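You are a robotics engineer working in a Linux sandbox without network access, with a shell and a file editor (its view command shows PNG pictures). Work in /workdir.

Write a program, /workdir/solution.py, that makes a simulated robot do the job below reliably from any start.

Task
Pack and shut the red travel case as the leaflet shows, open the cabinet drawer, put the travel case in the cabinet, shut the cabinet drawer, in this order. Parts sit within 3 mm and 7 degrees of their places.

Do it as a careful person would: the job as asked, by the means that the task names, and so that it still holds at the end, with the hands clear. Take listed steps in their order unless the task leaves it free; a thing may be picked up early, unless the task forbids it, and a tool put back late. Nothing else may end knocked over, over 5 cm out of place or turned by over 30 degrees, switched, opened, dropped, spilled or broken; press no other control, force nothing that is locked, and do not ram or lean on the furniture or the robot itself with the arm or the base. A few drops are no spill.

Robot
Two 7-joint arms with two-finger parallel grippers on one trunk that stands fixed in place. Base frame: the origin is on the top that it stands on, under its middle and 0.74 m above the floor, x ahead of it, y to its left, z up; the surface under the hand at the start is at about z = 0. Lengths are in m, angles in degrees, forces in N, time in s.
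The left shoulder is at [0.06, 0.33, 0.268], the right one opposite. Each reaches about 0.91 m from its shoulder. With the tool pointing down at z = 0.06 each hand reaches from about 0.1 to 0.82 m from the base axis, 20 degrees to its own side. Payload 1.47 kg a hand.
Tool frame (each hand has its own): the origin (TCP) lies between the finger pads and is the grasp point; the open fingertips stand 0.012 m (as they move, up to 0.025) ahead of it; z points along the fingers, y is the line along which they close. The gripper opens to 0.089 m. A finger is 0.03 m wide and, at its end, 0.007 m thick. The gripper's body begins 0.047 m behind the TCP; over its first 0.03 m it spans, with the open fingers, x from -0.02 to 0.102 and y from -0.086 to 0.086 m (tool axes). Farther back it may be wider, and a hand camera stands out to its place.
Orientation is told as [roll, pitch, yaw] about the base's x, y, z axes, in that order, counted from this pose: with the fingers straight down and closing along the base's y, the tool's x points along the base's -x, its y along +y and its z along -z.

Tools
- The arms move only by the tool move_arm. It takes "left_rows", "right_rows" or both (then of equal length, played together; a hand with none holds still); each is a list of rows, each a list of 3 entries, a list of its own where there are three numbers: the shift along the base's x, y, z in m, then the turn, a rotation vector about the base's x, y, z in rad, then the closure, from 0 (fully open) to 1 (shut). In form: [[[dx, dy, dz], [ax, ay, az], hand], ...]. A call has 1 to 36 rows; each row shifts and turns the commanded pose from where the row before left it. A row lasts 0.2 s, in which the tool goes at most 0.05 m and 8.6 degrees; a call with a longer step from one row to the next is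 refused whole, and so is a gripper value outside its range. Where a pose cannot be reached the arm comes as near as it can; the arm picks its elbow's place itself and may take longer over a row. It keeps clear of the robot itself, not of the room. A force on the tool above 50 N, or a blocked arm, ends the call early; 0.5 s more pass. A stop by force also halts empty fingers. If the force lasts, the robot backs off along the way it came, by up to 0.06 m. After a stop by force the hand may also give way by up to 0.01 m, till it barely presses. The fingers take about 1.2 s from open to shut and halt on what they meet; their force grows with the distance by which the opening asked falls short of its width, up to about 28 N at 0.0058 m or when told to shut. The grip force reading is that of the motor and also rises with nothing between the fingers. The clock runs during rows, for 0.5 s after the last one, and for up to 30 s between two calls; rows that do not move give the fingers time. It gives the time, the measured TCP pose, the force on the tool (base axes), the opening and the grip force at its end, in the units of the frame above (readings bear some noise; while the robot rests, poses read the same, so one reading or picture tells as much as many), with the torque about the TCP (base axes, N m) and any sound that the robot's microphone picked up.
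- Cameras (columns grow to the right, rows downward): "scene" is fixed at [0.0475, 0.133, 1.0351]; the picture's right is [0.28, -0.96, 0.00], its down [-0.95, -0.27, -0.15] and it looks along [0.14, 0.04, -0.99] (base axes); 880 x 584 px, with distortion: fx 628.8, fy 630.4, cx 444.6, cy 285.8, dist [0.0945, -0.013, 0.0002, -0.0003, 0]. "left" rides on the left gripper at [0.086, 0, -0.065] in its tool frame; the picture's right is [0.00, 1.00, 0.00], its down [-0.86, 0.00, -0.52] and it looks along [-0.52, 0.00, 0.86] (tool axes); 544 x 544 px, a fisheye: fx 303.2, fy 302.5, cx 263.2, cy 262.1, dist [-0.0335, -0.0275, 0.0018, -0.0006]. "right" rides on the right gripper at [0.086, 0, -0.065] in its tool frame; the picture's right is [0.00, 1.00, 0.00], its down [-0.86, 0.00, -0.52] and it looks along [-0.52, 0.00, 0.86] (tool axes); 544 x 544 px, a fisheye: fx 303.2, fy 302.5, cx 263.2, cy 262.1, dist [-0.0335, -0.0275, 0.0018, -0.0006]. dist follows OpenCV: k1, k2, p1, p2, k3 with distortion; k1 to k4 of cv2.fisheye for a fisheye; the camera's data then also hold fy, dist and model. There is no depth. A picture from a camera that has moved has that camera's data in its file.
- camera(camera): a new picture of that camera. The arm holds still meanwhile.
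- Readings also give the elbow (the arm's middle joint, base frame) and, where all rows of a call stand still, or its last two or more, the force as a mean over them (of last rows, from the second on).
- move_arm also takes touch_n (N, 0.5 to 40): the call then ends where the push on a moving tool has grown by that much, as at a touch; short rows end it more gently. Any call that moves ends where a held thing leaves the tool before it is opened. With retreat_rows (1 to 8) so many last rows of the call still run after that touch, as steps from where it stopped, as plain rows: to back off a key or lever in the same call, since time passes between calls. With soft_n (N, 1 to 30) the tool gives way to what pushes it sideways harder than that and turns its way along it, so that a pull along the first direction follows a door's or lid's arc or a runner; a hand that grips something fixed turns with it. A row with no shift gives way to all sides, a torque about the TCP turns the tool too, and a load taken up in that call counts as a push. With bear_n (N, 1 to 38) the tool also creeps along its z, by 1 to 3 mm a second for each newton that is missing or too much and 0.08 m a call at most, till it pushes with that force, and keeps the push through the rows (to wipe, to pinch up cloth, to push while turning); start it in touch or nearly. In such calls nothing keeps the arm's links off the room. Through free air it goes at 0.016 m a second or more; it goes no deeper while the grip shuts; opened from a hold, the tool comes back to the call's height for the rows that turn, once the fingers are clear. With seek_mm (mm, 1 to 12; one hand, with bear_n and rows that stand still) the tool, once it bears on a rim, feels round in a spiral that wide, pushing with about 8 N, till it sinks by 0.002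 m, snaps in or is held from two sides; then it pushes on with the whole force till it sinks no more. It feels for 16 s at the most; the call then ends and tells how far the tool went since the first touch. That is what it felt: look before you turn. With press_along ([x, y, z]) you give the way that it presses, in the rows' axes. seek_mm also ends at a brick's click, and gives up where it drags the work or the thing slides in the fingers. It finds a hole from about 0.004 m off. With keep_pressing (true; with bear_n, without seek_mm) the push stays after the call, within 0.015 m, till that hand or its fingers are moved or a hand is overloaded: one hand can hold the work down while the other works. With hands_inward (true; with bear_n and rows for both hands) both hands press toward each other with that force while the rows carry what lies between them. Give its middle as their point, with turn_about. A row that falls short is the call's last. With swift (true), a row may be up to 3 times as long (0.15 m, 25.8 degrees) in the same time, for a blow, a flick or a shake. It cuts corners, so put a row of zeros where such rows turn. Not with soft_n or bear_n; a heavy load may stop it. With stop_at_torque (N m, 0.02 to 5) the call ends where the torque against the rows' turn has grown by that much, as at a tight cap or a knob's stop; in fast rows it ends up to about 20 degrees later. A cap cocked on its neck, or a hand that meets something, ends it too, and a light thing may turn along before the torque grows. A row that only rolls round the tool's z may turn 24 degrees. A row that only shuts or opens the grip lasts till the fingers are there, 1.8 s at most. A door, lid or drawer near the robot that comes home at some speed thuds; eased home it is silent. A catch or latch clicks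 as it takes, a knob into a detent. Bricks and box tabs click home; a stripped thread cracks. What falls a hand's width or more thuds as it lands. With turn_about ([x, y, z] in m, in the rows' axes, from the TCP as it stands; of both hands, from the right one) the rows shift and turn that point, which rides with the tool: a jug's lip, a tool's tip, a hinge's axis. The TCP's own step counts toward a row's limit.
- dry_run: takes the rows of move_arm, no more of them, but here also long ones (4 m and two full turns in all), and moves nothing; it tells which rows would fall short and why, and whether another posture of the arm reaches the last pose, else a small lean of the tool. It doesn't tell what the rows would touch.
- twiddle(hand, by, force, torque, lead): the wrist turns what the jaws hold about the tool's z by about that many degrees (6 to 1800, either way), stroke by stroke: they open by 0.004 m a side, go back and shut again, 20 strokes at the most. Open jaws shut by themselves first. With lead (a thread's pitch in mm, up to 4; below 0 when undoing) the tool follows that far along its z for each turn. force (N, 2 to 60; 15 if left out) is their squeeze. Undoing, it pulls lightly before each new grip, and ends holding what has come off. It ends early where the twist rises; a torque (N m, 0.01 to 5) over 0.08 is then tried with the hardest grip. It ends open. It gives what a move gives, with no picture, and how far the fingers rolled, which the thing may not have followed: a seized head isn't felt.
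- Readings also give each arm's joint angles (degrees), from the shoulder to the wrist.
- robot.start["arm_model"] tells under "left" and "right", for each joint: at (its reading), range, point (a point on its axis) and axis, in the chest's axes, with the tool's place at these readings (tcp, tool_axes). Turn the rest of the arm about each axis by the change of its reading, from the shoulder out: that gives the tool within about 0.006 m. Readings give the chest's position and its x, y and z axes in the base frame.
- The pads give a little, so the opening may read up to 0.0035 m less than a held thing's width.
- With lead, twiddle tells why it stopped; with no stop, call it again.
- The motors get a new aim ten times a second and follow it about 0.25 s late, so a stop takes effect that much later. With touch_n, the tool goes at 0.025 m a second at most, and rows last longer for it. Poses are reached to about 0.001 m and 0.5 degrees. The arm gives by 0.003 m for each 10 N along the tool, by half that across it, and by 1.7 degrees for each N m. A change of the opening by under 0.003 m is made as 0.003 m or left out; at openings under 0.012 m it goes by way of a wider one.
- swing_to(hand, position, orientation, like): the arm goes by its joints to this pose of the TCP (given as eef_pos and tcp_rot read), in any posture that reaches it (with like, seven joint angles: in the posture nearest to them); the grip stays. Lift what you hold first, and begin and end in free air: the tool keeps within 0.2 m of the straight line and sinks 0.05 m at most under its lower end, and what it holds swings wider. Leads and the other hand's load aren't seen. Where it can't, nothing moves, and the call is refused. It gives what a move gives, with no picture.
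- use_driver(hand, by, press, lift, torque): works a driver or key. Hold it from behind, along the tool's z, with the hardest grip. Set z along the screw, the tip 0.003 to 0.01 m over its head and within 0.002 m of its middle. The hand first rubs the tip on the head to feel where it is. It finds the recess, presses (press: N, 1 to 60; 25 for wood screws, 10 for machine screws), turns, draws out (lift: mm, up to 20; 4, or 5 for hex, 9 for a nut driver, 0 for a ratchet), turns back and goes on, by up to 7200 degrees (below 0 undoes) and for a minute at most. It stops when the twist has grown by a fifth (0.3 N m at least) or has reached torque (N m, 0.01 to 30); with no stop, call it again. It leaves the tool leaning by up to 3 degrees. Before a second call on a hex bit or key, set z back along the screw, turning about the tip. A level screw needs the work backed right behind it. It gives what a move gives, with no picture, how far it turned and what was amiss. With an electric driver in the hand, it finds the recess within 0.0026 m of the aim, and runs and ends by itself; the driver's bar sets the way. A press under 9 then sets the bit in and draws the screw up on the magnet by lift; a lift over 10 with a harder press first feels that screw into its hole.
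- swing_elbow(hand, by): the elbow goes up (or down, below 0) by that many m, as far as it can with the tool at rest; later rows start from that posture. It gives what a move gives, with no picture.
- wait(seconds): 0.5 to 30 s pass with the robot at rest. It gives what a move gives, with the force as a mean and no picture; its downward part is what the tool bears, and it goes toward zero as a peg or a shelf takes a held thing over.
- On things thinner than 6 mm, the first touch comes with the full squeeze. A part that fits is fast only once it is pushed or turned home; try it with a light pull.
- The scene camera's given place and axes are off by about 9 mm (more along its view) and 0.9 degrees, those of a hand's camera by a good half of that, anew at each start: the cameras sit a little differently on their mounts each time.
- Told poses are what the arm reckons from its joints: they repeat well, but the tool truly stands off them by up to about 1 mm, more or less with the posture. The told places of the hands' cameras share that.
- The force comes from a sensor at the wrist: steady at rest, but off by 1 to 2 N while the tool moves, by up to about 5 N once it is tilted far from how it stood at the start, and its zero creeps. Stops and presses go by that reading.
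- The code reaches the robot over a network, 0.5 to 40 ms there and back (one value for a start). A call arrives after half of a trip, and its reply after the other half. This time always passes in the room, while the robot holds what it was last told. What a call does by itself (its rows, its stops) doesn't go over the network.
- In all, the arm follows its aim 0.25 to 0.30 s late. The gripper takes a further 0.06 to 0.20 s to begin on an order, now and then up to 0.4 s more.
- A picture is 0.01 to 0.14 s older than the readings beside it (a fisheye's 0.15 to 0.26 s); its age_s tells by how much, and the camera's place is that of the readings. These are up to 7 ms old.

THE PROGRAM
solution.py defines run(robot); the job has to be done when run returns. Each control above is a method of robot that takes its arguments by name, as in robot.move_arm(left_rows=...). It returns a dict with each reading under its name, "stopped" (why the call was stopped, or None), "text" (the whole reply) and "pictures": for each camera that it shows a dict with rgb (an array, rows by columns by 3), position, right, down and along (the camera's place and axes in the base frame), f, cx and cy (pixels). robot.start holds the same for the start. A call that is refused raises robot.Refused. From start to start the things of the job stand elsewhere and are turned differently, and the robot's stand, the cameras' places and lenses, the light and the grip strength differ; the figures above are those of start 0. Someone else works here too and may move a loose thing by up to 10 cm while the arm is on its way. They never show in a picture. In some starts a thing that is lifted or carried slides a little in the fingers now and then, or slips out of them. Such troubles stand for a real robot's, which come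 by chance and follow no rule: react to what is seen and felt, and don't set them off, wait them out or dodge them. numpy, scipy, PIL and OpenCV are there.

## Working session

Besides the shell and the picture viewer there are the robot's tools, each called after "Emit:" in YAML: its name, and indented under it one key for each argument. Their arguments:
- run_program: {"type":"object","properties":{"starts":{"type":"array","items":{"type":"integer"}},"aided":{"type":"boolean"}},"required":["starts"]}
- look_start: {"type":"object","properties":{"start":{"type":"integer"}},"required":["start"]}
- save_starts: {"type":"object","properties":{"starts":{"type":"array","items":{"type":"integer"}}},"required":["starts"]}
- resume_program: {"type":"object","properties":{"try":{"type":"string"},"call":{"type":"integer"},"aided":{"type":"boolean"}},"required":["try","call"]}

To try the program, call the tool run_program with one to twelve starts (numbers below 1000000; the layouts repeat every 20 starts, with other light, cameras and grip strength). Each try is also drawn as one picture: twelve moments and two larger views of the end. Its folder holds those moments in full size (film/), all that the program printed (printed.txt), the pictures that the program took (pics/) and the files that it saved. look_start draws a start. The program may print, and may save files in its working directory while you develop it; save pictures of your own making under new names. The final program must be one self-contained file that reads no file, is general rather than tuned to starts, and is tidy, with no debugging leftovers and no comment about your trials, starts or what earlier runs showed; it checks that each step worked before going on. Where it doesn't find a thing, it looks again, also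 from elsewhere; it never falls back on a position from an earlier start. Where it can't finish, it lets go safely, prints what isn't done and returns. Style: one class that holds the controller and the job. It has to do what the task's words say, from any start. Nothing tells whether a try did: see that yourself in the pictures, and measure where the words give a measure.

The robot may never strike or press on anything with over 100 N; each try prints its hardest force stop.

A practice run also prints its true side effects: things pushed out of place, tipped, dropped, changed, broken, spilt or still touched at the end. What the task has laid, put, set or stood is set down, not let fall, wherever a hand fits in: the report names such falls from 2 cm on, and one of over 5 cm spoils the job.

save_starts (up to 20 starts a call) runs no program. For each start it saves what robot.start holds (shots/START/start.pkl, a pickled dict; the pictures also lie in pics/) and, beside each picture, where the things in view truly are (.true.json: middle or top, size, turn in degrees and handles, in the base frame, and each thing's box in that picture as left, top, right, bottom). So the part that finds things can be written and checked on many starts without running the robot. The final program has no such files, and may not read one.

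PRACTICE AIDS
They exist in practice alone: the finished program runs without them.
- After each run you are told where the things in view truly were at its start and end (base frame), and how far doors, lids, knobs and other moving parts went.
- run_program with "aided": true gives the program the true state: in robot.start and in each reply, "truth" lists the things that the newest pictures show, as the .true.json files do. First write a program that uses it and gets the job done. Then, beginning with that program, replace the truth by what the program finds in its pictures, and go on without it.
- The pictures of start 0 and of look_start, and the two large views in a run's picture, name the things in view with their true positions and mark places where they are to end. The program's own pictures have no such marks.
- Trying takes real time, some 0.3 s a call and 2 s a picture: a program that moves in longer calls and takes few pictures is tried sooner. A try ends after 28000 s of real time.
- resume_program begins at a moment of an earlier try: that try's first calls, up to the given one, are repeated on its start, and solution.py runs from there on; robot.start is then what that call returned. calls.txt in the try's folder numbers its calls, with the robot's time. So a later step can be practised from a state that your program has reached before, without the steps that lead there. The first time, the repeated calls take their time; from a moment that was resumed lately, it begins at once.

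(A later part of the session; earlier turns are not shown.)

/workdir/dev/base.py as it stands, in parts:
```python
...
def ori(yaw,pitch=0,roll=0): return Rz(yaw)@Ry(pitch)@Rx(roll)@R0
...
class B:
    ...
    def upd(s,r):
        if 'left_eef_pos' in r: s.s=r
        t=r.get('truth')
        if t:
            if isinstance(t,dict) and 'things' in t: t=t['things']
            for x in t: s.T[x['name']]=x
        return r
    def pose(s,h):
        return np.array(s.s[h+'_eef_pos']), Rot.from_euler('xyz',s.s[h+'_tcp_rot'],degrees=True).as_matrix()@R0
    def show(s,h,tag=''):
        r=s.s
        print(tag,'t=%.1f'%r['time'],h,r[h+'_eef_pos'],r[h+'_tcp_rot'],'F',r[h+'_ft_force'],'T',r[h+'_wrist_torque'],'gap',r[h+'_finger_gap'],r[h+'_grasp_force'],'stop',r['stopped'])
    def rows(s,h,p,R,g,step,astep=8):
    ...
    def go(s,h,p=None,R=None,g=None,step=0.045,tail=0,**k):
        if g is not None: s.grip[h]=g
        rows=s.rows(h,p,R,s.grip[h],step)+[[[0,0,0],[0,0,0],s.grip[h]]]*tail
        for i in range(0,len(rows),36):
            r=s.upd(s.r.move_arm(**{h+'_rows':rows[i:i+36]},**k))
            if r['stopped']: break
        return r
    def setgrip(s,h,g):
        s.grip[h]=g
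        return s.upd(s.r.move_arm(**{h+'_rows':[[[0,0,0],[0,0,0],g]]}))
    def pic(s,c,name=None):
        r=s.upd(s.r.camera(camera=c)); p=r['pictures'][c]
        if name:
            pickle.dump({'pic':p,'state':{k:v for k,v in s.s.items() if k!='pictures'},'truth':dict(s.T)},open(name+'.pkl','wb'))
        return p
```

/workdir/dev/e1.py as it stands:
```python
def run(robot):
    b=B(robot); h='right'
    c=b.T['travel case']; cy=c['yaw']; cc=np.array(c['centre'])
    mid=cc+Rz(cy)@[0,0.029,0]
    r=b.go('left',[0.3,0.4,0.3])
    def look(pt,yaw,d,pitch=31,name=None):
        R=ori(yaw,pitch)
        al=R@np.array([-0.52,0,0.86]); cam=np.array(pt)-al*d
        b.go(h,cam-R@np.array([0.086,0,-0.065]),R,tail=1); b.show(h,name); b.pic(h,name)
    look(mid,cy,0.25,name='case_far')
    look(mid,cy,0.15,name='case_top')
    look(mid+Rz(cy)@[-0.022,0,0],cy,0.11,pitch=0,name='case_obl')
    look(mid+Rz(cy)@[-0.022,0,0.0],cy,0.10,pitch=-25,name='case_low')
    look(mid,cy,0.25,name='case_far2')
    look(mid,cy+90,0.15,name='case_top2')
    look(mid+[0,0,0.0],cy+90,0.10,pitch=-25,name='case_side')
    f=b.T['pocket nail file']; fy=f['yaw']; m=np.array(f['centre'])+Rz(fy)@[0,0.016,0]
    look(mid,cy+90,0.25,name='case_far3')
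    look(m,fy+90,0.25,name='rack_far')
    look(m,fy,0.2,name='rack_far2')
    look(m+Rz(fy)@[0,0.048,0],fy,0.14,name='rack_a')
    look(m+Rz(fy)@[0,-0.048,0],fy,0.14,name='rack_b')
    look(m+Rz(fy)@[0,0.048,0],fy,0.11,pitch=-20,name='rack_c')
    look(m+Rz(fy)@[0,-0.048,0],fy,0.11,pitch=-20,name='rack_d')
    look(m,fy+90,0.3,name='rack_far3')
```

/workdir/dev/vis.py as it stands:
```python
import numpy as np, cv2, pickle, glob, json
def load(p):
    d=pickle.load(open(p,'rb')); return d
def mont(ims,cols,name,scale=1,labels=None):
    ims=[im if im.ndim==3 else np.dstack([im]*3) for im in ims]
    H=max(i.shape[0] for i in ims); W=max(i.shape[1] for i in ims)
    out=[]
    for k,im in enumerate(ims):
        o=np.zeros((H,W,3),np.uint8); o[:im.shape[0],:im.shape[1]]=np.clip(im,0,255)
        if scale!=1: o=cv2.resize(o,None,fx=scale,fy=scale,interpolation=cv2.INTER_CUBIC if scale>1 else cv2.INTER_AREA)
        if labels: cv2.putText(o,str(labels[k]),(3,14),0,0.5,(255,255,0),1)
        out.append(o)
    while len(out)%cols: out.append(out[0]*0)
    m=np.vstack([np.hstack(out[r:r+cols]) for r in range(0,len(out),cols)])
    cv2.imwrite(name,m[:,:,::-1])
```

View /workdir/v/a.png

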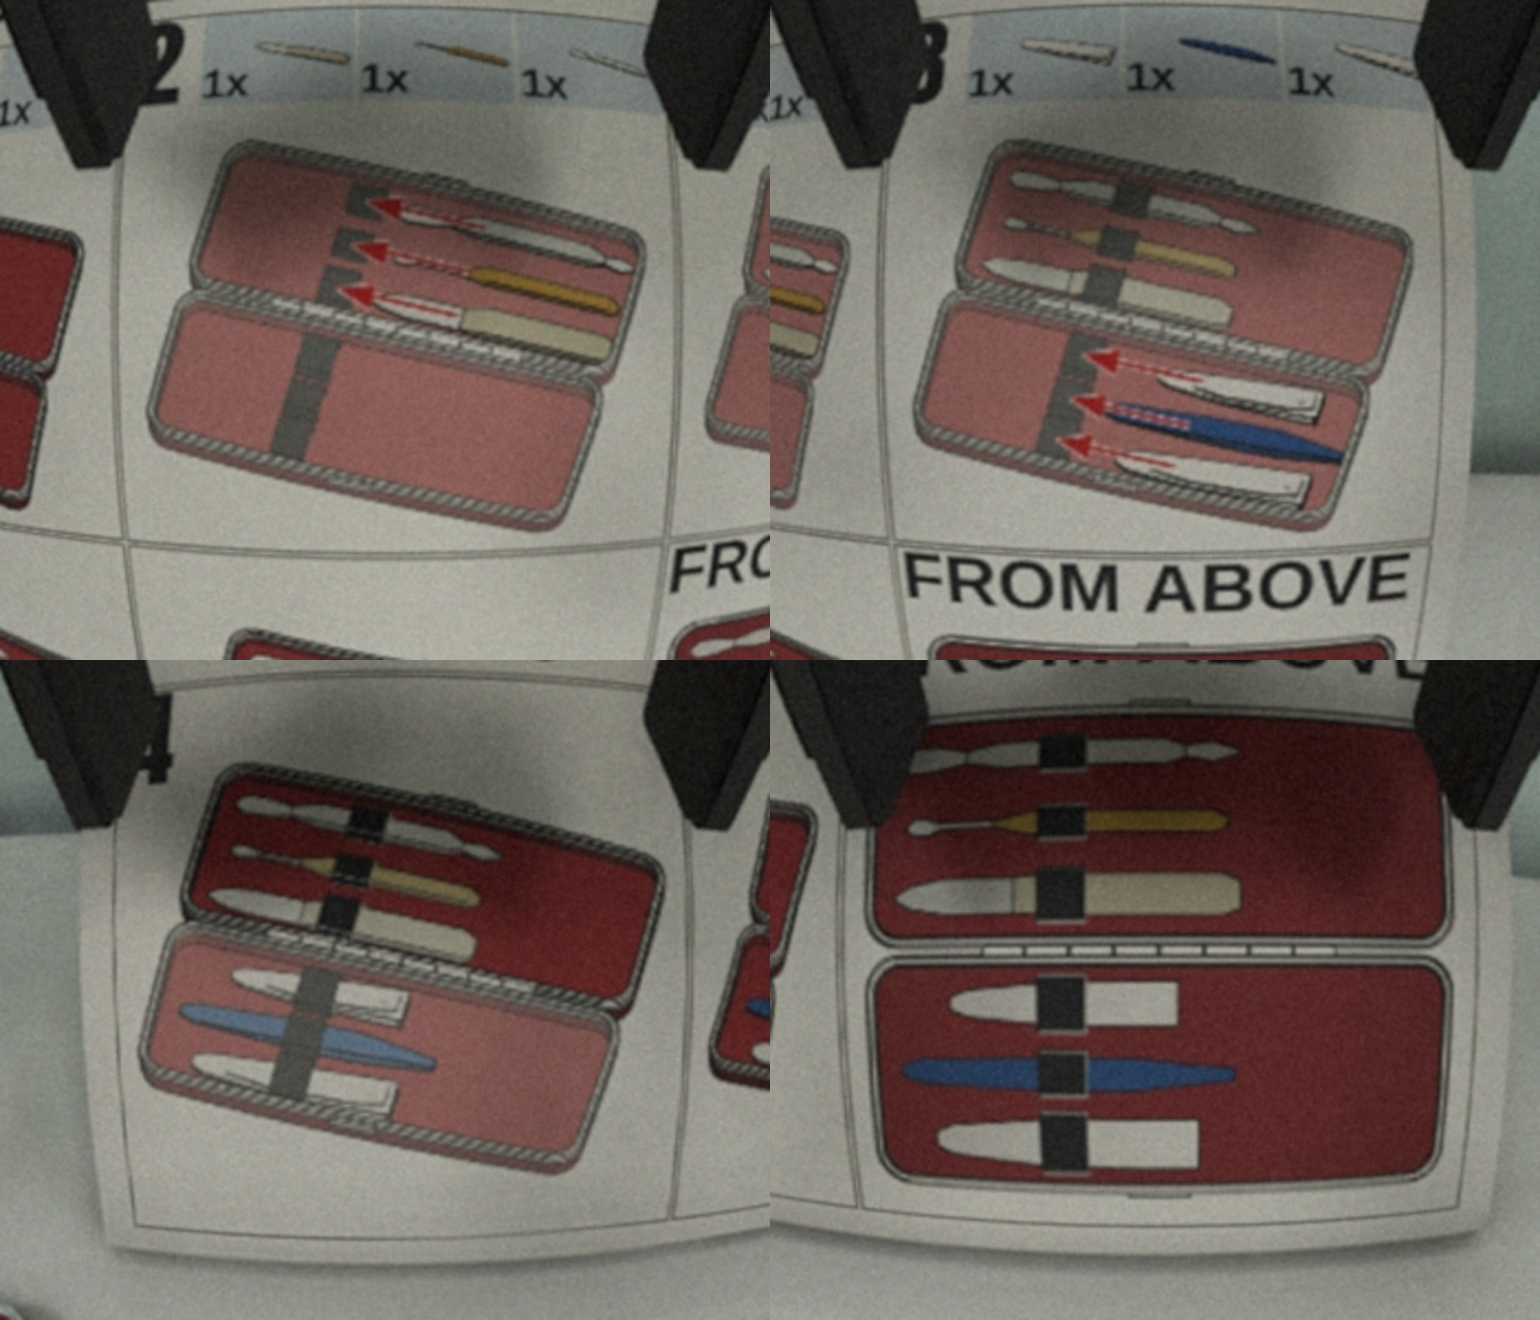

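```bash
cd /workdir; cat >> dev/vis.py <<'EOF'
from scipy.spatial.transform import Rotation as Rot
def Rz(a): return Rot.from_euler('z',a,degrees=True).as_matrix()
def Ry(a): return Rot.from_euler('y',a,degrees=True).as_matrix()
np.set_printoptions(precision=4,suppress=True,linewidth=200)
def camR(p):
    M=np.array([p['right'],p['down'],p['along']],float); u,_,vt=np.linalg.svd(M); return u@vt
def proj(p,P):
    Q=(np.asarray(P,float)-p['position'])@camR(p).T
    d=p['dist']
    if p['model']=='fisheye':
        r=np.hypot(Q[...,0],Q[...,1])+1e-12; t=np.arctan2(r,Q[...,2]); t2=t*t
        s=t*(1+t2*(d[0]+t2*(d[1]+t2*(d[2]+t2*d[3]))))/r
        x,y=Q[...,0]*s,Q[...,1]*s
    else:
        a,b=Q[...,0]/Q[...,2],Q[...,1]/Q[...,2]; r2=a*a+b*b; s=1+r2*(d[0]+r2*(d[1]+r2*d[4]))
        x=a*s+2*d[2]*a*b+d[3]*(r2+2*a*a); y=b*s+d[2]*(r2+2*b*b)+2*d[3]*a*b
    return np.stack([p['f']*x+p['cx'],p['fy']*y+p['cy']],-1)
def ray(p,uv):
    uv=np.asarray(uv,float); x=(uv[...,0]-p['cx'])/p['f']; y=(uv[...,1]-p['cy'])/p['fy']; d=p['dist']
    rd=np.hypot(x,y)+1e-12; t=rd.copy()
    for _ in range(20):
        t2=t*t; t=rd/(1+t2*(d[0]+t2*(d[1]+t2*(d[2]+t2*d[3]))))
    return np.stack([x/rd*np.sin(t),y/rd*np.sin(t),np.cos(t)],-1)@camR(p)
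def rect(p,o,ex,ey,xr,yr,res):
    xs=np.arange(xr[0],xr[1]+res/2,res); ys=np.arange(yr[0],yr[1]+res/2,res)
    P=np.asarray(o)+xs[None,:,None]*np.asarray(ex)+ys[:,None,None]*np.asarray(ey)
    uv=proj(p,P).astype(np.float32)
    return cv2.remap(p['rgb'],uv[...,0],uv[...,1],cv2.INTER_CUBIC)
EOF
python3 - <<'EOF'
import sys; sys.path.insert(0,'dev')
from vis import *
D=load('runs/005_start1/leaf_6.pkl'); p=D['pic']
L=D['truth']['manicure leaflet']; ly=L['yaw']; lc=np.array(L['centre']); lc[2]=0
a=np.radians(28)
def lp(u,v): return lc+Rz(ly)@[u,-0.0965+v*np.sin(a),v*np.cos(a)]
ex=lp(1,0)-lp(0,0); ey=lp(0,0)-lp(0,1)
im=rect(p,lp(0.135,0.065),ex,ey,(-0.08,0.08),(-0.075,0.06),0.00015)
cv2.imwrite('v/a.png',np.clip(im[:,:,::-1]*1.5,0,255))
ims=[]
f=D['truth']['pocket nail file']; fy=f['yaw']; m=np.array(f['centre']); m[2]=0
for i,y in enumerate([-64,-32,0,32,64,96]):
    p=load(f'runs/005_start1/side{i}.pkl')['pic']
    ims.append(rect(p,m+Rz(fy)@[0,y/1000-0.003,0.018],Rz(fy)@[1,0,0],[0,0,-1],(-0.045,0.045),(-0.016,0.008),0.000125)*1.3)
mont(ims,2,'v/b.png')
EOF
```

```text
[ WARN:0@0.781] global loadsave.cpp:1063 imwrite_ Unsupported depth image for selected encoder is fallbacked to CV_8U.
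```

View /workdir/v/a.png

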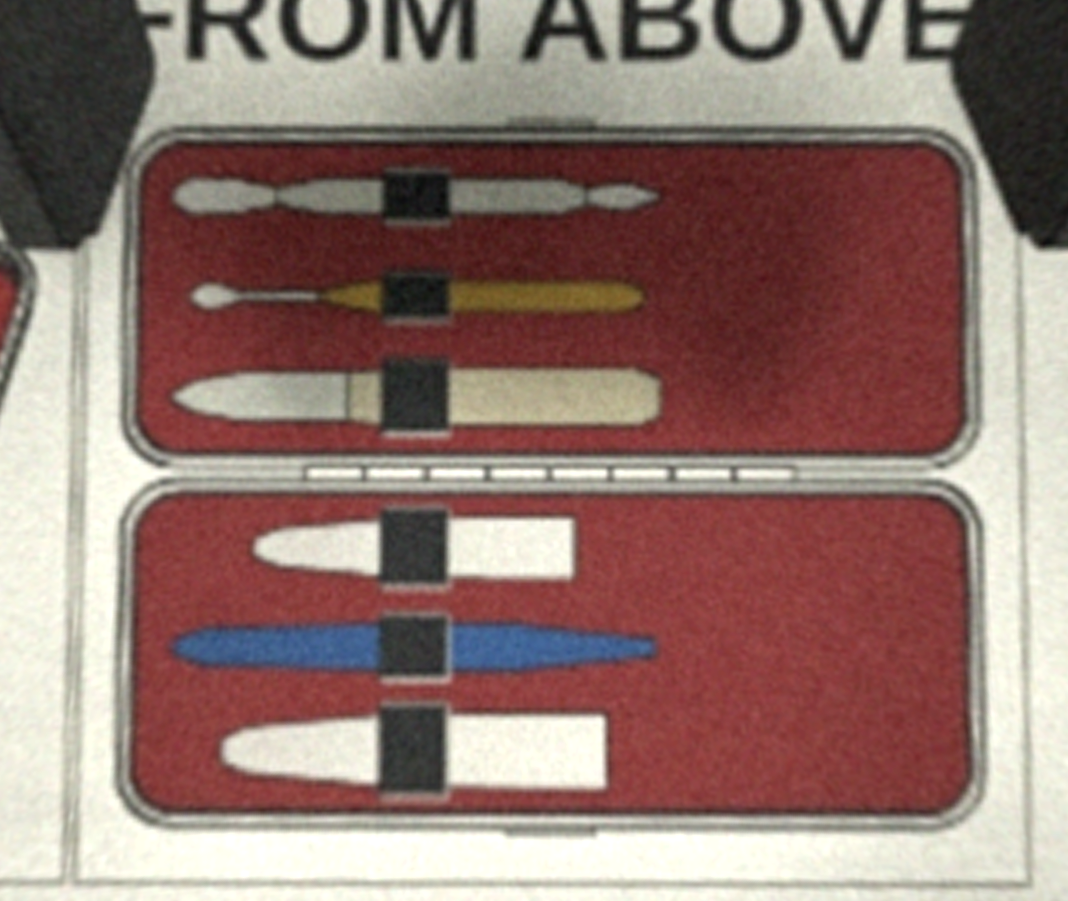

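View /workdir/v/b.png

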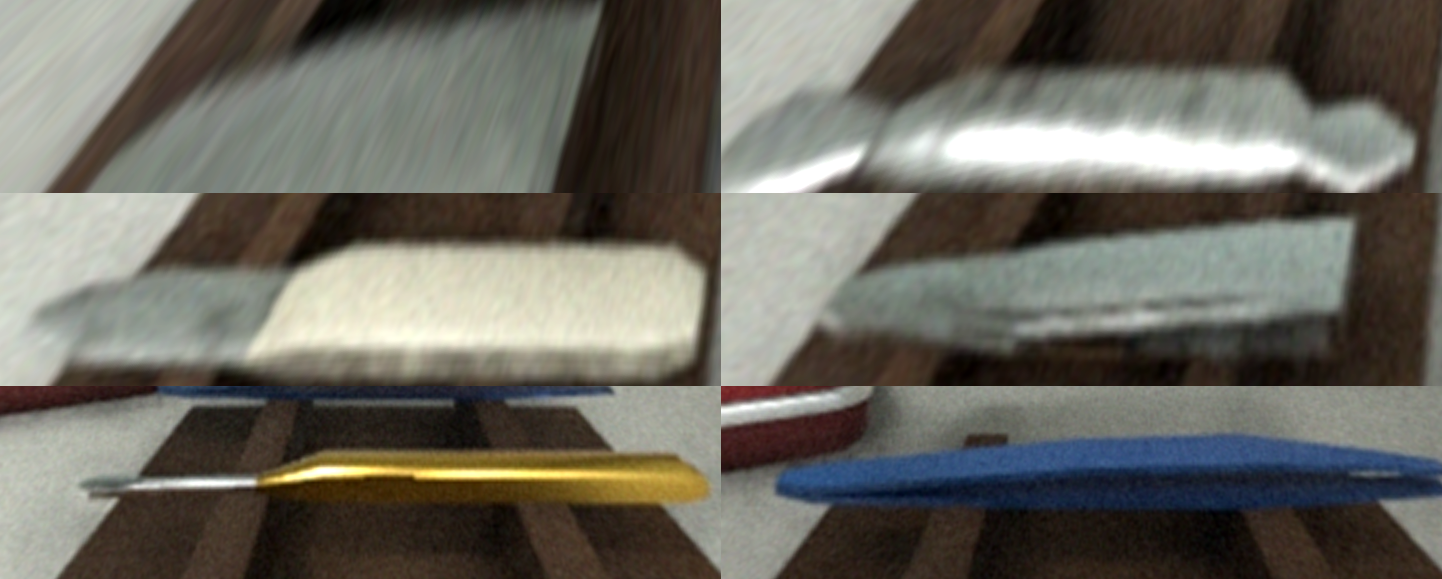

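```bash
cd /workdir; python3 -c "
import sys; sys.path.insert(0,'dev')
from vis import *
n=['ext1','ext2','ext3']
a=[load(f'runs/005_start1/{k}.pkl')['pic']['rgb'][150:450,120:420][::-1,::-1] for k in n]
b=[load(f'runs/005_start1/{k}.pkl')['pic']['rgb'][244:544,115:415] for k in ['fing70','fing90','fing100']]
mont([255*(x/255.)**0.6 for x in a+b],3,'v/a.png',1.7)
for i in range(6):
    s=load(f'runs/005_start1/side{i}.pkl')['state']; print(s['right_eef_pos'],s['right_tcp_rot'],s['right_joint angles'],s['stopped'], s['text'][-300:] if i==0 else '')
for k in ['case_far','case_top2','case_side','rack_far','rack_far2']:
    s=load(f'runs/004_start1/{k}.pkl')['state']; print(s['right_eef_pos'],s['right_tcp_rot'],s['right_joint angles'])
"
```

```text
[0.3176, -0.2871, 0.1189] [0.7, -26.0, 24.7] [44.9, -107.0, -77.1, 181.2, -85.4, 82.2, -159.5] None ach, approached as far as the arm can: row 8 (row 8: joint 4 at its end (1 is at the shoulder); short by 0.028 m and 2.0 degrees)
right joints allow a turn about the tool's z of: [330.0, -10.0]
chest position: [-0.0001, -0.0001, 0.2682]
chest axes: [[1.0, 0.0, 0.0], [0.0, 1.0, 0.0], [0.0, 0.0, 1.0]]
[0.3171, -0.2859, 0.1171] [0.7, -26.0, 24.7] [46.7, -115.5, -80.9, 181.3, -89.6, 90.9, -159.0] None 
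[0.3181, -0.2845, 0.1159] [0.7, -25.9, 25.2] [47.3, -115.1, -81.3, 181.1, -90.1, 90.6, -159.0] None 
[0.3199, -0.2747, 0.108] [0.7, -25.9, 25.7] [47.8, -102.8, -80.5, 181.1, -89.7, 78.5, -157.0] None 
[0.3513, -0.1858, 0.0485] [0.1, -30.0, 31.3] [80.7, -92.2, -101.2, 172.5, -122.4, 68.8, -134.2] None 
[0.3767, -0.1697, 0.0481] [0.1, -30.1, 30.7] [90.0, -94.5, -99.2, 166.8, -122.3, 71.8, -130.6] None 
[0.3778, -0.06, 0.1587] [0.0, 30.9, -35.0] [57.9, 6.7, -32.1, 123.4, 32.1, 70.8, -135.7]
[0.3694, -0.0045, 0.0571] [0.1, 31.1, 55.0] [27.2, 36.4, 25.2, 98.6, -16.3, 80.2, -175.4]
[0.357, -0.0199, 0.0398] [0.1, -25.3, 54.9] [30.9, 11.5, 4.2, 154.0, -39.5, -12.1, -159.5]
[0.3151, -0.206, 0.1712] [0.1, 31.1, 31.0] [-73.5, 22.1, 105.9, 131.4, -16.7, 87.6, -165.8]
[0.3013, -0.2611, 0.1205] [-0.3, 31.0, -59.3] [-123.9, 40.4, 116.8, 157.8, -9.2, 59.4, -110.4]
```

View /workdir/v/a.png

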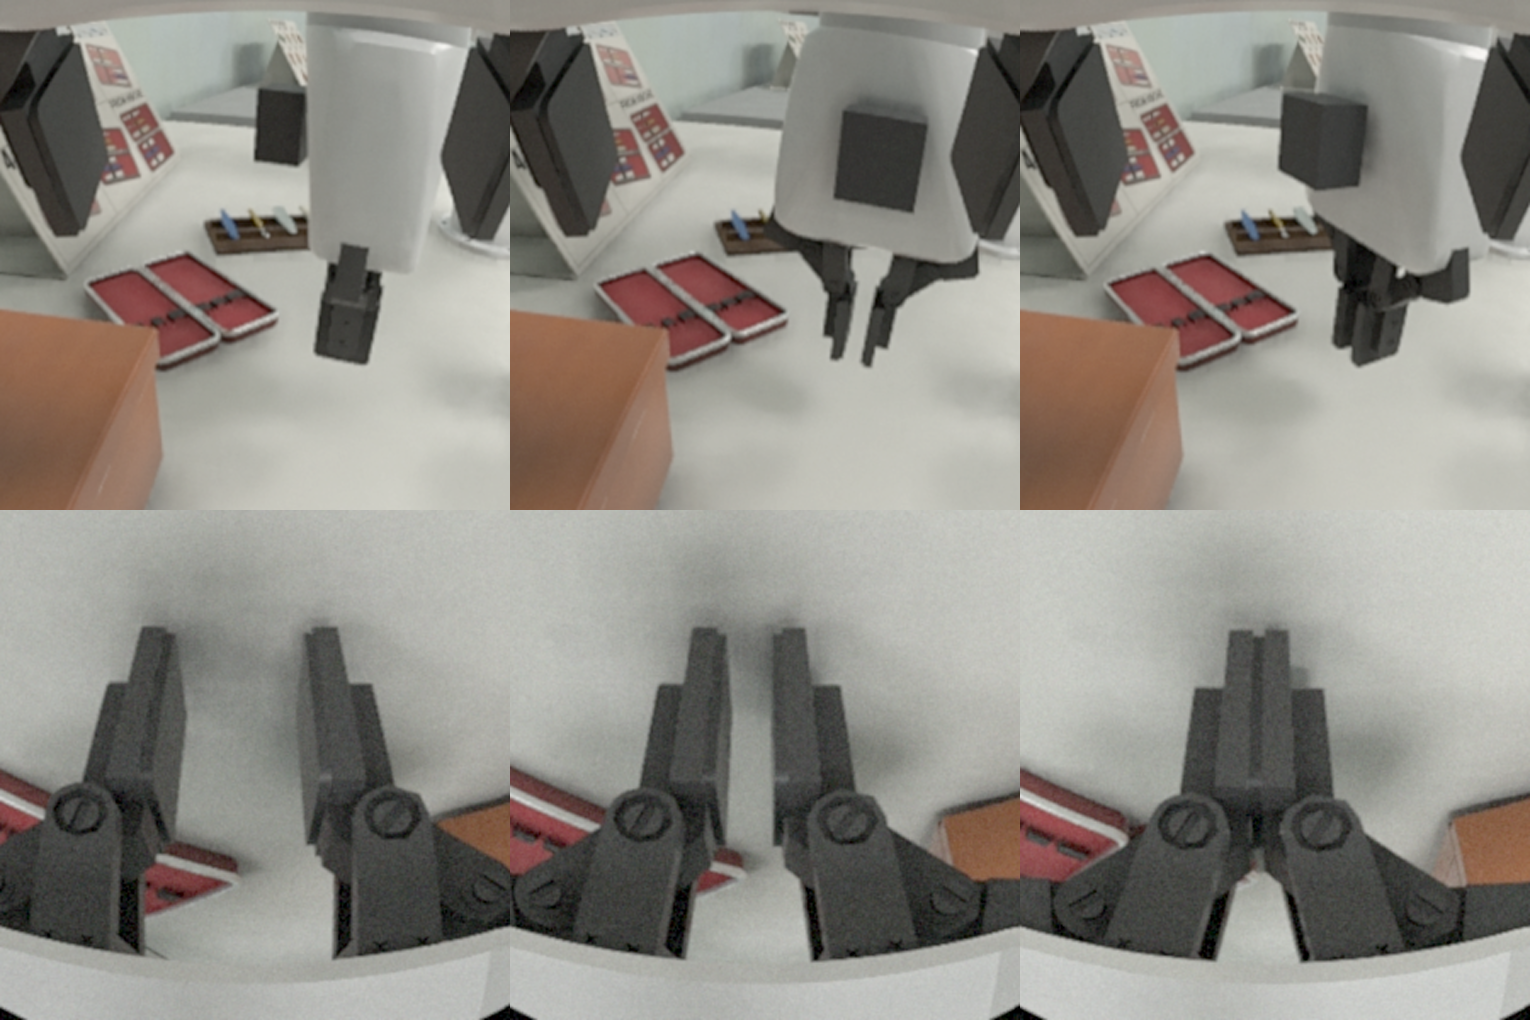

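```bash
cd /workdir
cat > dev/fit1.py <<'EOF'
import sys; sys.path.insert(0,'dev')
from vis import *
from scipy.optimize import least_squares
from scipy.ndimage import map_coordinates, gaussian_filter, gaussian_filter1d
names=['case_far','case_top','case_obl','case_low','case_far2','case_top2','case_side','case_far3']
pics=[load(f'runs/004_start1/{k}.pkl')['pic'] for k in names]
def corr(p,d):
    q=dict(p); R=camR(p); q['position']=np.array(p['position'])+d[:3]@R/1000
    R2=Rot.from_rotvec(np.radians(d[3:6])).as_matrix().T@R
    q['right'],q['down'],q['along']=R2; return q
G=dict(a=67.5,b0=3.3,b1=54.5,r=7,z1=10,z2=13,lx0=-27,lx1=-17,
 w0=15,w1=11,w2=13,w3=12,w4=8,w5=9,t0=10,t1=9,t2=9,t3=10,t4=10,t5=10,y0=12.3,dy=16.5,fb=2.5,fl=2.5)
def model(g):
    P=[];N=[];K=[]
    def add(c,n,k): P.append(c);N.append(n);K.append(k)
    for s in (1,-1):
        for x in np.linspace(-58,58,24):
            add([[x,s*g['b0'],g['z1']],[x,s*g['b0'],g['z2']]],[0,s,0],0)
            add([[x,s*g['b1'],g['z1']],[x,s*g['b1'],g['z2']]],[0,-s,0],0)
        for y in np.linspace(12,46,12):
            for e in (1,-1): add([[e*g['a'],s*y,g['z1']],[e*g['a'],s*y,g['z2']]],[-e,0,0],0)
    for i in range(6):
        y=(g['y0']+g['dy']*(i-3)) if i>=3 else -(g['y0']+g['dy']*(2-i))
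        w=g['w%d'%i]/2;t=g['t%d'%i]; f=g['fb'] if i<3 else g['fl']
        for u in np.linspace(-.5,.5,4):
            add([[g['lx0'],y+u*w,t],[g['lx0'],y+u*w,t-1]],[-1,0,0],1)
            add([[g['lx1'],y+u*w,t],[g['lx1'],y+u*w,t-1]],[1,0,0],1)
            for e in (1,-1): add([[-22+u*5,y+e*w,t],[-22+u*5,y+e*w,f]],[0,e,0],1)
    return np.array(P,float)/1000,np.array(N,float),np.array(K)
def sil(p,P,N,pose):
    R=Rz(pose[2]); W=P@R.T+[pose[0]/1000,pose[1]/1000,0]; Nw=N@R.T; T=np.cross(Nw,[0,0,1])
    uv=proj(p,W); t=proj(p,W[:,0]+T*1e-3)-uv[:,0]; n=np.c_[-t[:,1],t[:,0]]; n/=np.linalg.norm(n,axis=1)[:,None]
    n*=np.sign(((proj(p,W[:,0]+Nw*1e-3)-uv[:,0])*n).sum(1))[:,None]
    k=np.argmax((uv*n[:,None]).sum(2),1)
    return uv[np.arange(len(k)),k],n
def meas(p,uv,n,K,rng):
    im=p['rgb'].astype(float); ch=[-gaussian_filter(im[...,1],.7),gaussian_filter(im[...,0]-im[...,1],.8)]
    s=np.arange(-rng,rng+.01,.25); q=uv[:,None]+s[None,:,None]*n[:,None]
    v=np.where(K[:,None]==0,map_coordinates(ch[0],[q[...,1],q[...,0]],order=1),map_coordinates(ch[1],[q[...,1],q[...,0]],order=1))
    d=gaussian_filter1d(v,2,axis=1,order=1)*4; k=d.argmax(1); st=d.max(1)
    ok=(k>0)&(k<len(s)-1)&(st>np.where(K==0,10,4))
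    return uv+s[k][:,None]*n,ok
keys=list(G)
x0=np.r_[329-29.3*np.sin(np.radians(-35)),-61+29.3*np.cos(np.radians(-35)),-35,np.zeros(6),[G[k] for k in keys]]
x=x0.copy()
for it,rng in enumerate([16,10,6,4,3,2.5,2,2]):
    g=dict(zip(keys,x[9:])); P,N,K=model(g); obs=[]
    for p in pics:
        uv,n=sil(corr(p,x[3:9]),P,N,x[:3]); m,ok=meas(p,uv,n,K,rng); obs.append((m,n,ok))
    sig=np.r_[100,100,100,5,5,5,.5,.5,.5,np.full(len(keys),0.01 if it<3 else 2)]
    sig[9+keys.index('z2')]=.01
    def res(x):
        P,N,K=model(dict(zip(keys,x[9:])))
        return np.concatenate([((sil(corr(p,x[3:9]),P,N,x[:3])[0]-m)*n).sum(1)[ok] for p,(m,n,ok) in zip(pics,obs)]+[(x-x0)/sig])
    r=least_squares(res,x,loss='cauchy',f_scale=max(.5,rng/5),max_nfev=12,x_scale=np.minimum(sig,1)); x=r.x
    print(rng,x[:9],np.median(abs(r.fun)),len(r.fun))
print({k:round(float(v),2) for k,v in zip(keys,x[9:])})
P,N,K=model(dict(zip(keys,x[9:])))
ims=[]
for p,(m,n,ok) in zip(pics,obs):
    q=corr(p,x[3:9])
    f=lambda y:((sil(q,P,N,y)[0]-m)*n).sum(1)[ok]
    r=least_squares(f,x[:3],loss='cauchy',f_scale=.5); print(r.x-x[:3],np.median(abs(r.fun)),ok.sum())
    uv,_=sil(q,P,N,x[:3]); im=cv2.resize(p['rgb'],None,fx=3,fy=3,interpolation=cv2.INTER_CUBIC)
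    for u in uv: cv2.circle(im,tuple(np.int32(u*3+1.5)),1,(0,255,0),-1)
    ims.append(im[330:1250,300:1350])
mont([ims[2]],1,'v/a.png')
EOF
time python3 dev/fit1.py
```

```text
16 [343.5324 -37.7189 -34.705    2.9973  -2.6209   7.8572  -0.2926  -0.1056  -0.2435] 0.710324050877015 1754
10 [343.1247 -37.7786 -34.4659   2.7024  -2.726    7.2255  -0.2866  -0.0622  -0.378 ] 0.5410439669461838 1829
6 [343.1048 -37.7762 -34.3605   2.6106  -2.7766   7.2576  -0.3065  -0.0363  -0.4681] 0.5015437849154952 1827
4 [343.1065 -37.7624 -34.6476   2.824   -2.6786   7.4826  -0.2901  -0.0789  -0.1448] 0.4335092121056531 1809
3 [343.1377 -37.8025 -34.9586   3.0165  -2.8178   7.7799  -0.3367  -0.1332   0.161 ] 0.41792037933610554 1799
2.5 [343.1672 -37.8143 -35.1354   3.1892  -2.7843   7.7602  -0.3307  -0.1835   0.3304] 0.4305673456257029 1786
2 [343.1774 -37.8177 -34.9415   3.0104  -2.8616   7.9579  -0.3512  -0.1353   0.1356] 0.41077007280300426 1782
2 [343.1448 -37.8166 -35.1502   3.1852  -2.7775   7.7414  -0.3261  -0.1847   0.3461] 0.40008893711756366 1777
{'a': 67.12, 'b0': 3.3, 'b1': 54.04, 'r': 7.0, 'z1': 12.24, 'z2': 13.0, 'lx0': -27.1, 'lx1': -16.16, 'w0': 14.59, 'w1': 9.13, 'w2': 12.31, 'w3': 11.91, 'w4': 7.81, 'w5': 8.88, 't0': 9.31, 't1': 9.0, 't2': 9.16, 't3': 11.07, 't4': 10.63, 't5': 10.93, 'y0': 12.04, 'dy': 16.4, 'fb': 1.71, 'fl': 6.56}
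[0.1369 0.4551 0.0166] 0.18775979874732635 236
[ 0.1377  0.1987 -0.0299] 0.29149743611602347 235
[-0.2234  0.1392  0.0493] 0.2588722427677478 220
[ 0.0239 -0.1407 -0.1093] 0.23398471049189712 199
[-0.1612 -0.6612 -0.0408] 0.2552570744547378 231
[-0.2413  0.0597  0.0592] 0.30121763680409797 228
[ 0.0842 -0.0768 -0.122 ] 0.45309983126146613 164
[ 0.4074 -0.0759  0.2209] 0.256830795139825 231
real	0m20.343s
user	0m26.569s
sys	0m0.445s
```

View /workdir/v/a.png

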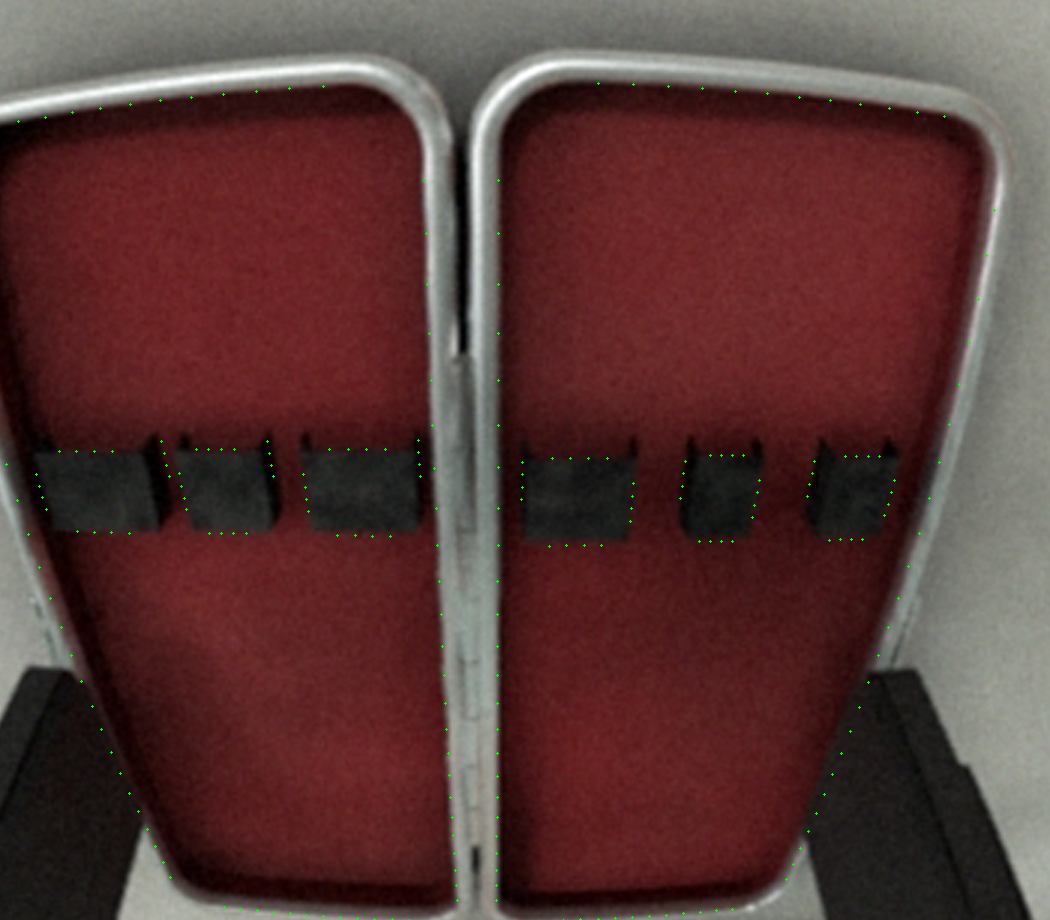

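```bash
cd /workdir; python3 - <<'EOF'
s=open('dev/base.py').read()
s=s.replace("r=s.upd(s.r.camera(camera=c))","s.upd(s.r.wait(seconds=0.8)); r=s.upd(s.r.camera(camera=c))")
s=s.replace("'stop',r['stopped'])","'stop',bool(r['stopped']))")
open('dev/base.py','w').write(s)
EOF
cat > dev/e3.py <<'EOF'
def run(robot):
    b=B(robot); h='right'
    r=b.go('left',[0.3,0.3,0.3])
    C=np.array([0.3441,-0.0373,0]); cy=-35
    cp=lambda x,y,z: C+Rz(cy)@np.array([x,y,z])/1000
    def look(pt,yaw,d,pitch=31,name=None,h='right'):
        R=ori(yaw,pitch)
        al=R@np.array([-0.52,0,0.86]); cam=np.array(pt)-al*d
        b.go(h,cam-R@np.array([0.086,0,-0.065]),R,tail=1)
        if name: b.pic(h,name)
    for i,(dy,d,pi) in enumerate([(0,.25,31),(0,.15,31),(0,.13,0),(-60,.15,20),(-120,.15,20),(-180,.15,20),(-180,.14,0),(-90,.14,0),(45,.14,10),(0,.12,-20),(0,.15,31)]):
        look(cp(0,0,8),cy+dy,d,pi,'c%d'%i)
    b.go(h,cp(30,0,60),ori(cy)); b.setgrip(h,1)
    for n,(x,y) in dict(table=(30,-75),basefloor=(30,-28.8),hinge=(40,0),lidfloor=(30,28.8),lidrim=(40,56),baserim=(40,-56),loopb=(-22,-28.8),loopl=(-22,28.8)).items():
        b.go(h,cp(x,y,44),ori(cy),tail=2); b.go(h,cp(x,y,20),step=0.001,touch_n=2); b.upd(robot.wait(seconds=.5)); b.show(h,n); b.go(h,cp(x,y,44))
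    b.pic(h,'d0')
    f=b.T['brass ear pick']; fy=f['yaw']; m=np.array(f['centre'])+[-0.001,-0.0005,0]; m[2]=0
    tp=lambda x,y,z: m+Rz(fy)@np.array([x,y,z])/1000
    b.go(h,cp(0,0,90)); b.go(h,tp(22,0,90),ori(fy),g=0.78); b.go(h,tp(22,0,55),tail=2); b.pic(h,'g0')
    b.go(h,tp(22,0,40),step=0.001,touch_n=2); b.show(h,'rail')
    b.go(h,b.pose(h)[0]+[0,0,0.0003]); b.setgrip(h,1); b.show(h,'grip'); b.pic(h,'g1')
    b.go(h,tp(22,0,90)); b.pic(h,'g2'); b.go(h,cp(44,28.8,90),ori(cy)); b.go(h,cp(44,28.8,45),tail=2); b.pic(h,'g3')
    b.go(h,cp(44,28.8,25),step=0.001,touch_n=2); b.show(h,'floor'); b.pic(h,'g4')
EOF
cat dev/base.py dev/e3.py > solution.py
```

```text
(no output)
```

Emit:
run_program:
  starts: [1]
  aided: true

```text
start 1: the program ran to its end; ended at 117 s after 90 calls; force stops 0; side effects: mc pick is still touched; picture: runs/006_start1/film.png
truly, at the start (base frame, m): travel case middle [0.329, -0.061, 0.007], turned -35.0 degrees; knurled cuticle pusher middle [0.241, -0.252, 0.02], turned -59.0 degrees; brass ear pick middle [0.323, -0.203, 0.02], turned -59.0 degrees; pocket nail file middle [0.268, -0.235, 0.02], turned -59.0 degrees; fingernail clipper middle [0.213, -0.268, 0.021], turned -59.0 degrees; slant tweezers middle [0.351, -0.186, 0.021], turned -59.0 degrees; toenail clipper middle [0.296, -0.219, 0.022], turned -59.0 degrees; cabinet drawer middle [0.328, 0.252, 0.034], slid to 0.0 (shut 0.0, open 0.135); one drawer cabinet middle [0.356, 0.257, 0.046], turned -81.0 degrees; knurled cuticle pusher elastic middle [0.353, 0.013, 0.009], slid to -0.0 (shut 0.0, open 0.004); brass ear pick elastic middle [0.343, -0.001, 0.009], slid to -0.0 (shut 0.0, open 0.004); travel case lid middle [0.361, -0.013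, 0.004], turned to 180.0 degrees (shut 0.0, open 180.0); pocket nail file elastic middle [0.334, -0.014, 0.009], slid to -0.0 (shut 0.0, open 0.004); tool rest middle [0.282, -0.227, 0.009], turned -59.0 degrees; toenail clipper elastic middle [0.302, -0.061, 0.008], slid to -0.0 (shut 0.0, open 0.004); manicure leaflet middle [0.589, -0.24, 0.133], turned -81.0 degrees
truly, at the end (base frame, m): travel case middle [0.329, -0.06, 0.007], turned -35.0 degrees; knurled cuticle pusher middle [0.241, -0.252, 0.02], turned -59.0 degrees; brass ear pick middle [0.38, -0.027, 0.009], turned -35.0 degrees; pocket nail file middle [0.268, -0.235, 0.02], turned -59.0 degrees; fingernail clipper middle [0.213, -0.268, 0.021], turned -59.0 degrees; slant tweezers middle [0.351, -0.186, 0.021], turned -59.0 degrees; toenail clipper middle [0.296, -0.219, 0.022], turned -59.0 degrees; cabinet drawer middle [0.328, 0.252, 0.034], slid to 0.0 (shut 0.0, open 0.135); travel case lid middle [0.362, -0.013, 0.004], turned to 180.0 degrees (shut 0.0, open 180.0); brass ear pick elastic middle [0.344, 0.0, 0.009], slid to -0.0 (shut 0.0, open 0.004); pocket nail file elastic middle [0.335, -0.014, 0.009], slid to -0.0 (shut 0.0, open 0.004); knurled cuticle pusher elastic middle [0.353, 0.013, 0.009], slid to -0.0 (shut 0.0, open 0.004); fingernail clipper elastic middle [0.321, -0.034, 0.007], slid to -0.0 (shut 0.0, open 0.004); slant tweezers elastic middle [0.311, -0.047, 0.007], slid to -0.0 (shut 0.0, open 0.004); toenail clipper elastic middle [0.302, -0.061, 0.008], slid to -0.0 (shut 0.0, open 0.004); tool rest middle [0.282, -0.227, 0.009], turned -59.0 degrees
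truly, parts that move: cabinet drawer slides from 0 (shut) to 135 (open) mm: 0 at the start, 0 to 0 on the way, 0 at the end; knurled cuticle pusher elastic slides from 0 (shut) to 4 (open) mm: -0 at the start, -0 to -0 on the way, -0 at the end; brass ear pick elastic slides from 0 (shut) to 4 (open) mm: -0 at the start, -0 to -0 on the way, -0 at the end; travel case lid turns from 0 (shut) to 180 (open) degrees: 180 at the start, 180 to 180.1 on the way, 180 at the end; pocket nail file elastic slides from 0 (shut) to 4 (open) mm: -0 at the start, -0 to -0 on the way, -0 at the end; toenail clipper elastic slides from 0 (shut) to 4 (open) mm: -0 at the start, -0 to -0 on the way, -0 at the end; slant tweezers elastic slides from 0 (shut) to 4 (open) mm: -0 at the start, -0 to -0 on the way, -0 at the end; fingernail clipper elastic slides from 0 (shut) to 4 (open) mm: -0 at the start, -0 to -0 on the way, -0 at the end
table t=51.1 right [0.3255, -0.1159, 0.0243] [0.2, -0.1, -35.0] F [-0.1, -0.2, 0.3] T [0.01, -0.03, 0.0] gap 0.0 19.9 stop False
basefloor t=58.0 right [0.3522, -0.0783, 0.0293] [0.2, -0.1, -35.0] F [-0.2, -0.1, 0.2] T [0.03, -0.02, -0.01] gap 0.0 19.4 stop False
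hinge t=63.2 right [0.3777, -0.0597, 0.0378] [-0.3, 0.3, -35.0] F [0.1, 0.0, 0.1] T [0.01, -0.04, 0.01] gap 0.0 19.5 stop False
lidfloor t=69.8 right [0.3859, -0.0303, 0.031] [-0.1, -0.1, -35.0] F [-0.4, -0.2, 0.3] T [0.01, -0.04, -0.01] gap 0.0 20.1 stop False
lidrim t=74.8 right [0.4096, -0.0146, 0.0377] [-0.1, -0.1, -35.0] F [-0.2, -0.2, 0.2] T [0.0, -0.03, 0.01] gap 0.0 18.9 stop False
baserim t=80.3 right [0.3456, -0.1064, 0.0377] [0.3, 0.3, -35.0] F [-0.1, 0.0, 0.5] T [0.0, -0.02, 0.0] gap 0.0 20.0 stop False
loopb t=86.3 right [0.3096, -0.0478, 0.0341] [-0.1, -0.2, -35.1] F [-0.2, 0.0, 0.2] T [0.02, -0.04, 0.0] gap 0.0 20.0 stop False
loopl t=91.9 right [0.3421, -0.0006, 0.0357] [-0.1, -0.2, -35.1] F [0.0, 0.1, 0.4] T [0.03, -0.01, 0.0] gap 0.0 19.4 stop False
rail t=102.0 right [0.3338, -0.2213, 0.0431] [-0.3, 0.0, -58.7] F [-0.1, 0.0, 0.3] T [0.0, -0.03, 0.01] gap 0.0199 0.0 stop True
grip t=104.0 right [0.3338, -0.2213, 0.043] [-0.3, 0.0, -58.7] F [-0.1, 0.0, -0.1] T [0.01, -0.03, 0.01] gap 0.0048 24.5 stop False
floor t=115.2 right [0.3977, -0.0395, 0.0319] [0.0, -0.1, -35.3] F [-0.1, 0.0, 0.1] T [0.0, -0.02, 0.01] gap 0.0048 24.2 stop True
```

```bash
cd /workdir; python3 - <<'EOF'
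s=open('dev/fit1.py').read()
s=s.replace("names=['case_far','case_top','case_obl','case_low','case_far2','case_top2','case_side','case_far3']","names=['c%d'%i for i in range(11)]").replace('004_','006_').replace('z2=13,','z2=13.3,').replace("fb=2.5,fl=2.5","fb=5,fl=6.7")
s=s.replace("np.zeros(6)","[3,-2.8,7.7,-.3,-.15,.1]").replace("[16,10,6,4,3,2.5,2,2]","[8,6,4,3,2.5,2,2]").replace("max_nfev=12","max_nfev=8").replace("x_scale=np.minimum(sig,1))","x_scale=np.minimum(sig,1),diff_step=None)")
open('dev/fit1.py','w').write(s)
EOF
python3 dev/fit1.py; python3 -c "
import sys; sys.path.insert(0,'dev')
from vis import *
mont([load(f'runs/006_start1/{k}.pkl')['pic']['rgb'][180:440,165:365] for k in ['g0','g1','g3','g4']],4,'v/a.png',2.2)
for i in range(11):
    s=load(f'runs/006_start1/c{i}.pkl')['state']; print(s['right_joint angles'])
"
```

```text
8 [343.1015 -37.7026 -35.2079   2.8771  -3.3736   9.2502  -0.305    0.0109   0.3758] 0.6134268816886694 2579
6 [343.131  -37.5909 -35.2657   3.3583  -3.1771   8.991   -0.3755  -0.1531   0.464 ] 0.38330929171332195 2576
4 [343.0981 -37.6031 -35.2677   3.3642  -3.1597   7.9076  -0.3492  -0.1503   0.4922] 0.3603921299393694 2578
3 [343.0564 -37.6558 -35.3243   3.3532  -3.0748   8.0969  -0.327   -0.1482   0.5568] 0.2977054078439396 2556
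2.5 [343.0403 -37.6765 -35.2616   3.3224  -3.0804   8.1041  -0.3245  -0.1376   0.5109] 0.2635555461804423 2518
2 [343.0362 -37.6806 -35.2279   3.3172  -3.0805   8.1065  -0.3256  -0.1351   0.4789] 0.2552976470733247 2500
2 [343.035  -37.6783 -35.2245   3.3022  -3.0742   8.0911  -0.324   -0.1298   0.4792] 0.25368676007489727 2497
{'a': 67.4, 'b0': 3.14, 'b1': 54.22, 'r': 7.0, 'z1': 11.7, 'z2': 13.3, 'lx0': -27.11, 'lx1': -16.2, 'w0': 18.12, 'w1': 13.57, 'w2': 11.19, 'w3': 12.08, 'w4': 7.75, 'w5': 8.57, 't0': 9.22, 't1': 9.06, 't2': 8.96, 't3': 10.68, 't4': 10.29, 't5': 10.79, 'y0': 12.45, 'dy': 16.49, 'fb': 4.92, 'fl': 5.18}
[-0.1748  0.0526  0.0136] 0.27463410527582366 229
[ 0.1413 -0.0085 -0.0405] 0.1956139093254511 228
[ 0.1267 -0.1549 -0.0434] 0.3883556252668526 228
[-0.0035 -0.1805  0.0369] 0.2296862153338819 228
[-0.0534 -0.0183  0.0278] 0.21050943581175727 224
[-0.081   0.1062 -0.027 ] 0.23571005444256396 226
[ 0.116  -0.0176  0.0079] 0.16940563650044543 219
[0.1839 0.0784 0.0475] 0.23224965365285571 209
[-0.075   0.0368  0.0208] 0.2685200358606131 226
[-0.0634 -0.0499  0.0095] 0.3568077176765995 219
[-0.172   0.1164 -0.0272] 0.20586878802659175 228
[57.9, 6.5, -32.2, 123.6, 32.2, 70.7, -135.8]
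[57.0, 19.6, -30.3, 126.3, 43.0, 61.4, -147.7]
[78.1, 9.0, -34.1, 140.5, 9.0, 32.8, -108.2]
[74.3, -3.0, -32.0, 155.2, 44.5, 16.9, -84.5]
[23.7, -4.3, 20.1, 159.5, -41.1, 7.5, 59.2]
[28.3, 7.2, 29.1, 140.1, -37.7, 40.7, 122.8]
[17.4, 5.9, 29.8, 141.8, -5.2, 33.2, 86.3]
[10.8, 3.6, 34.4, 144.7, -4.1, 31.9, -6.0]
[0.3, 17.8, 42.0, 129.4, -9.5, 46.1, -141.2]
[21.0, 9.6, 30.1, 140.4, -43.1, 37.7, -58.3]
[-9.9, 21.1, 38.9, 128.6, 18.7, 50.7, -130.2]
```

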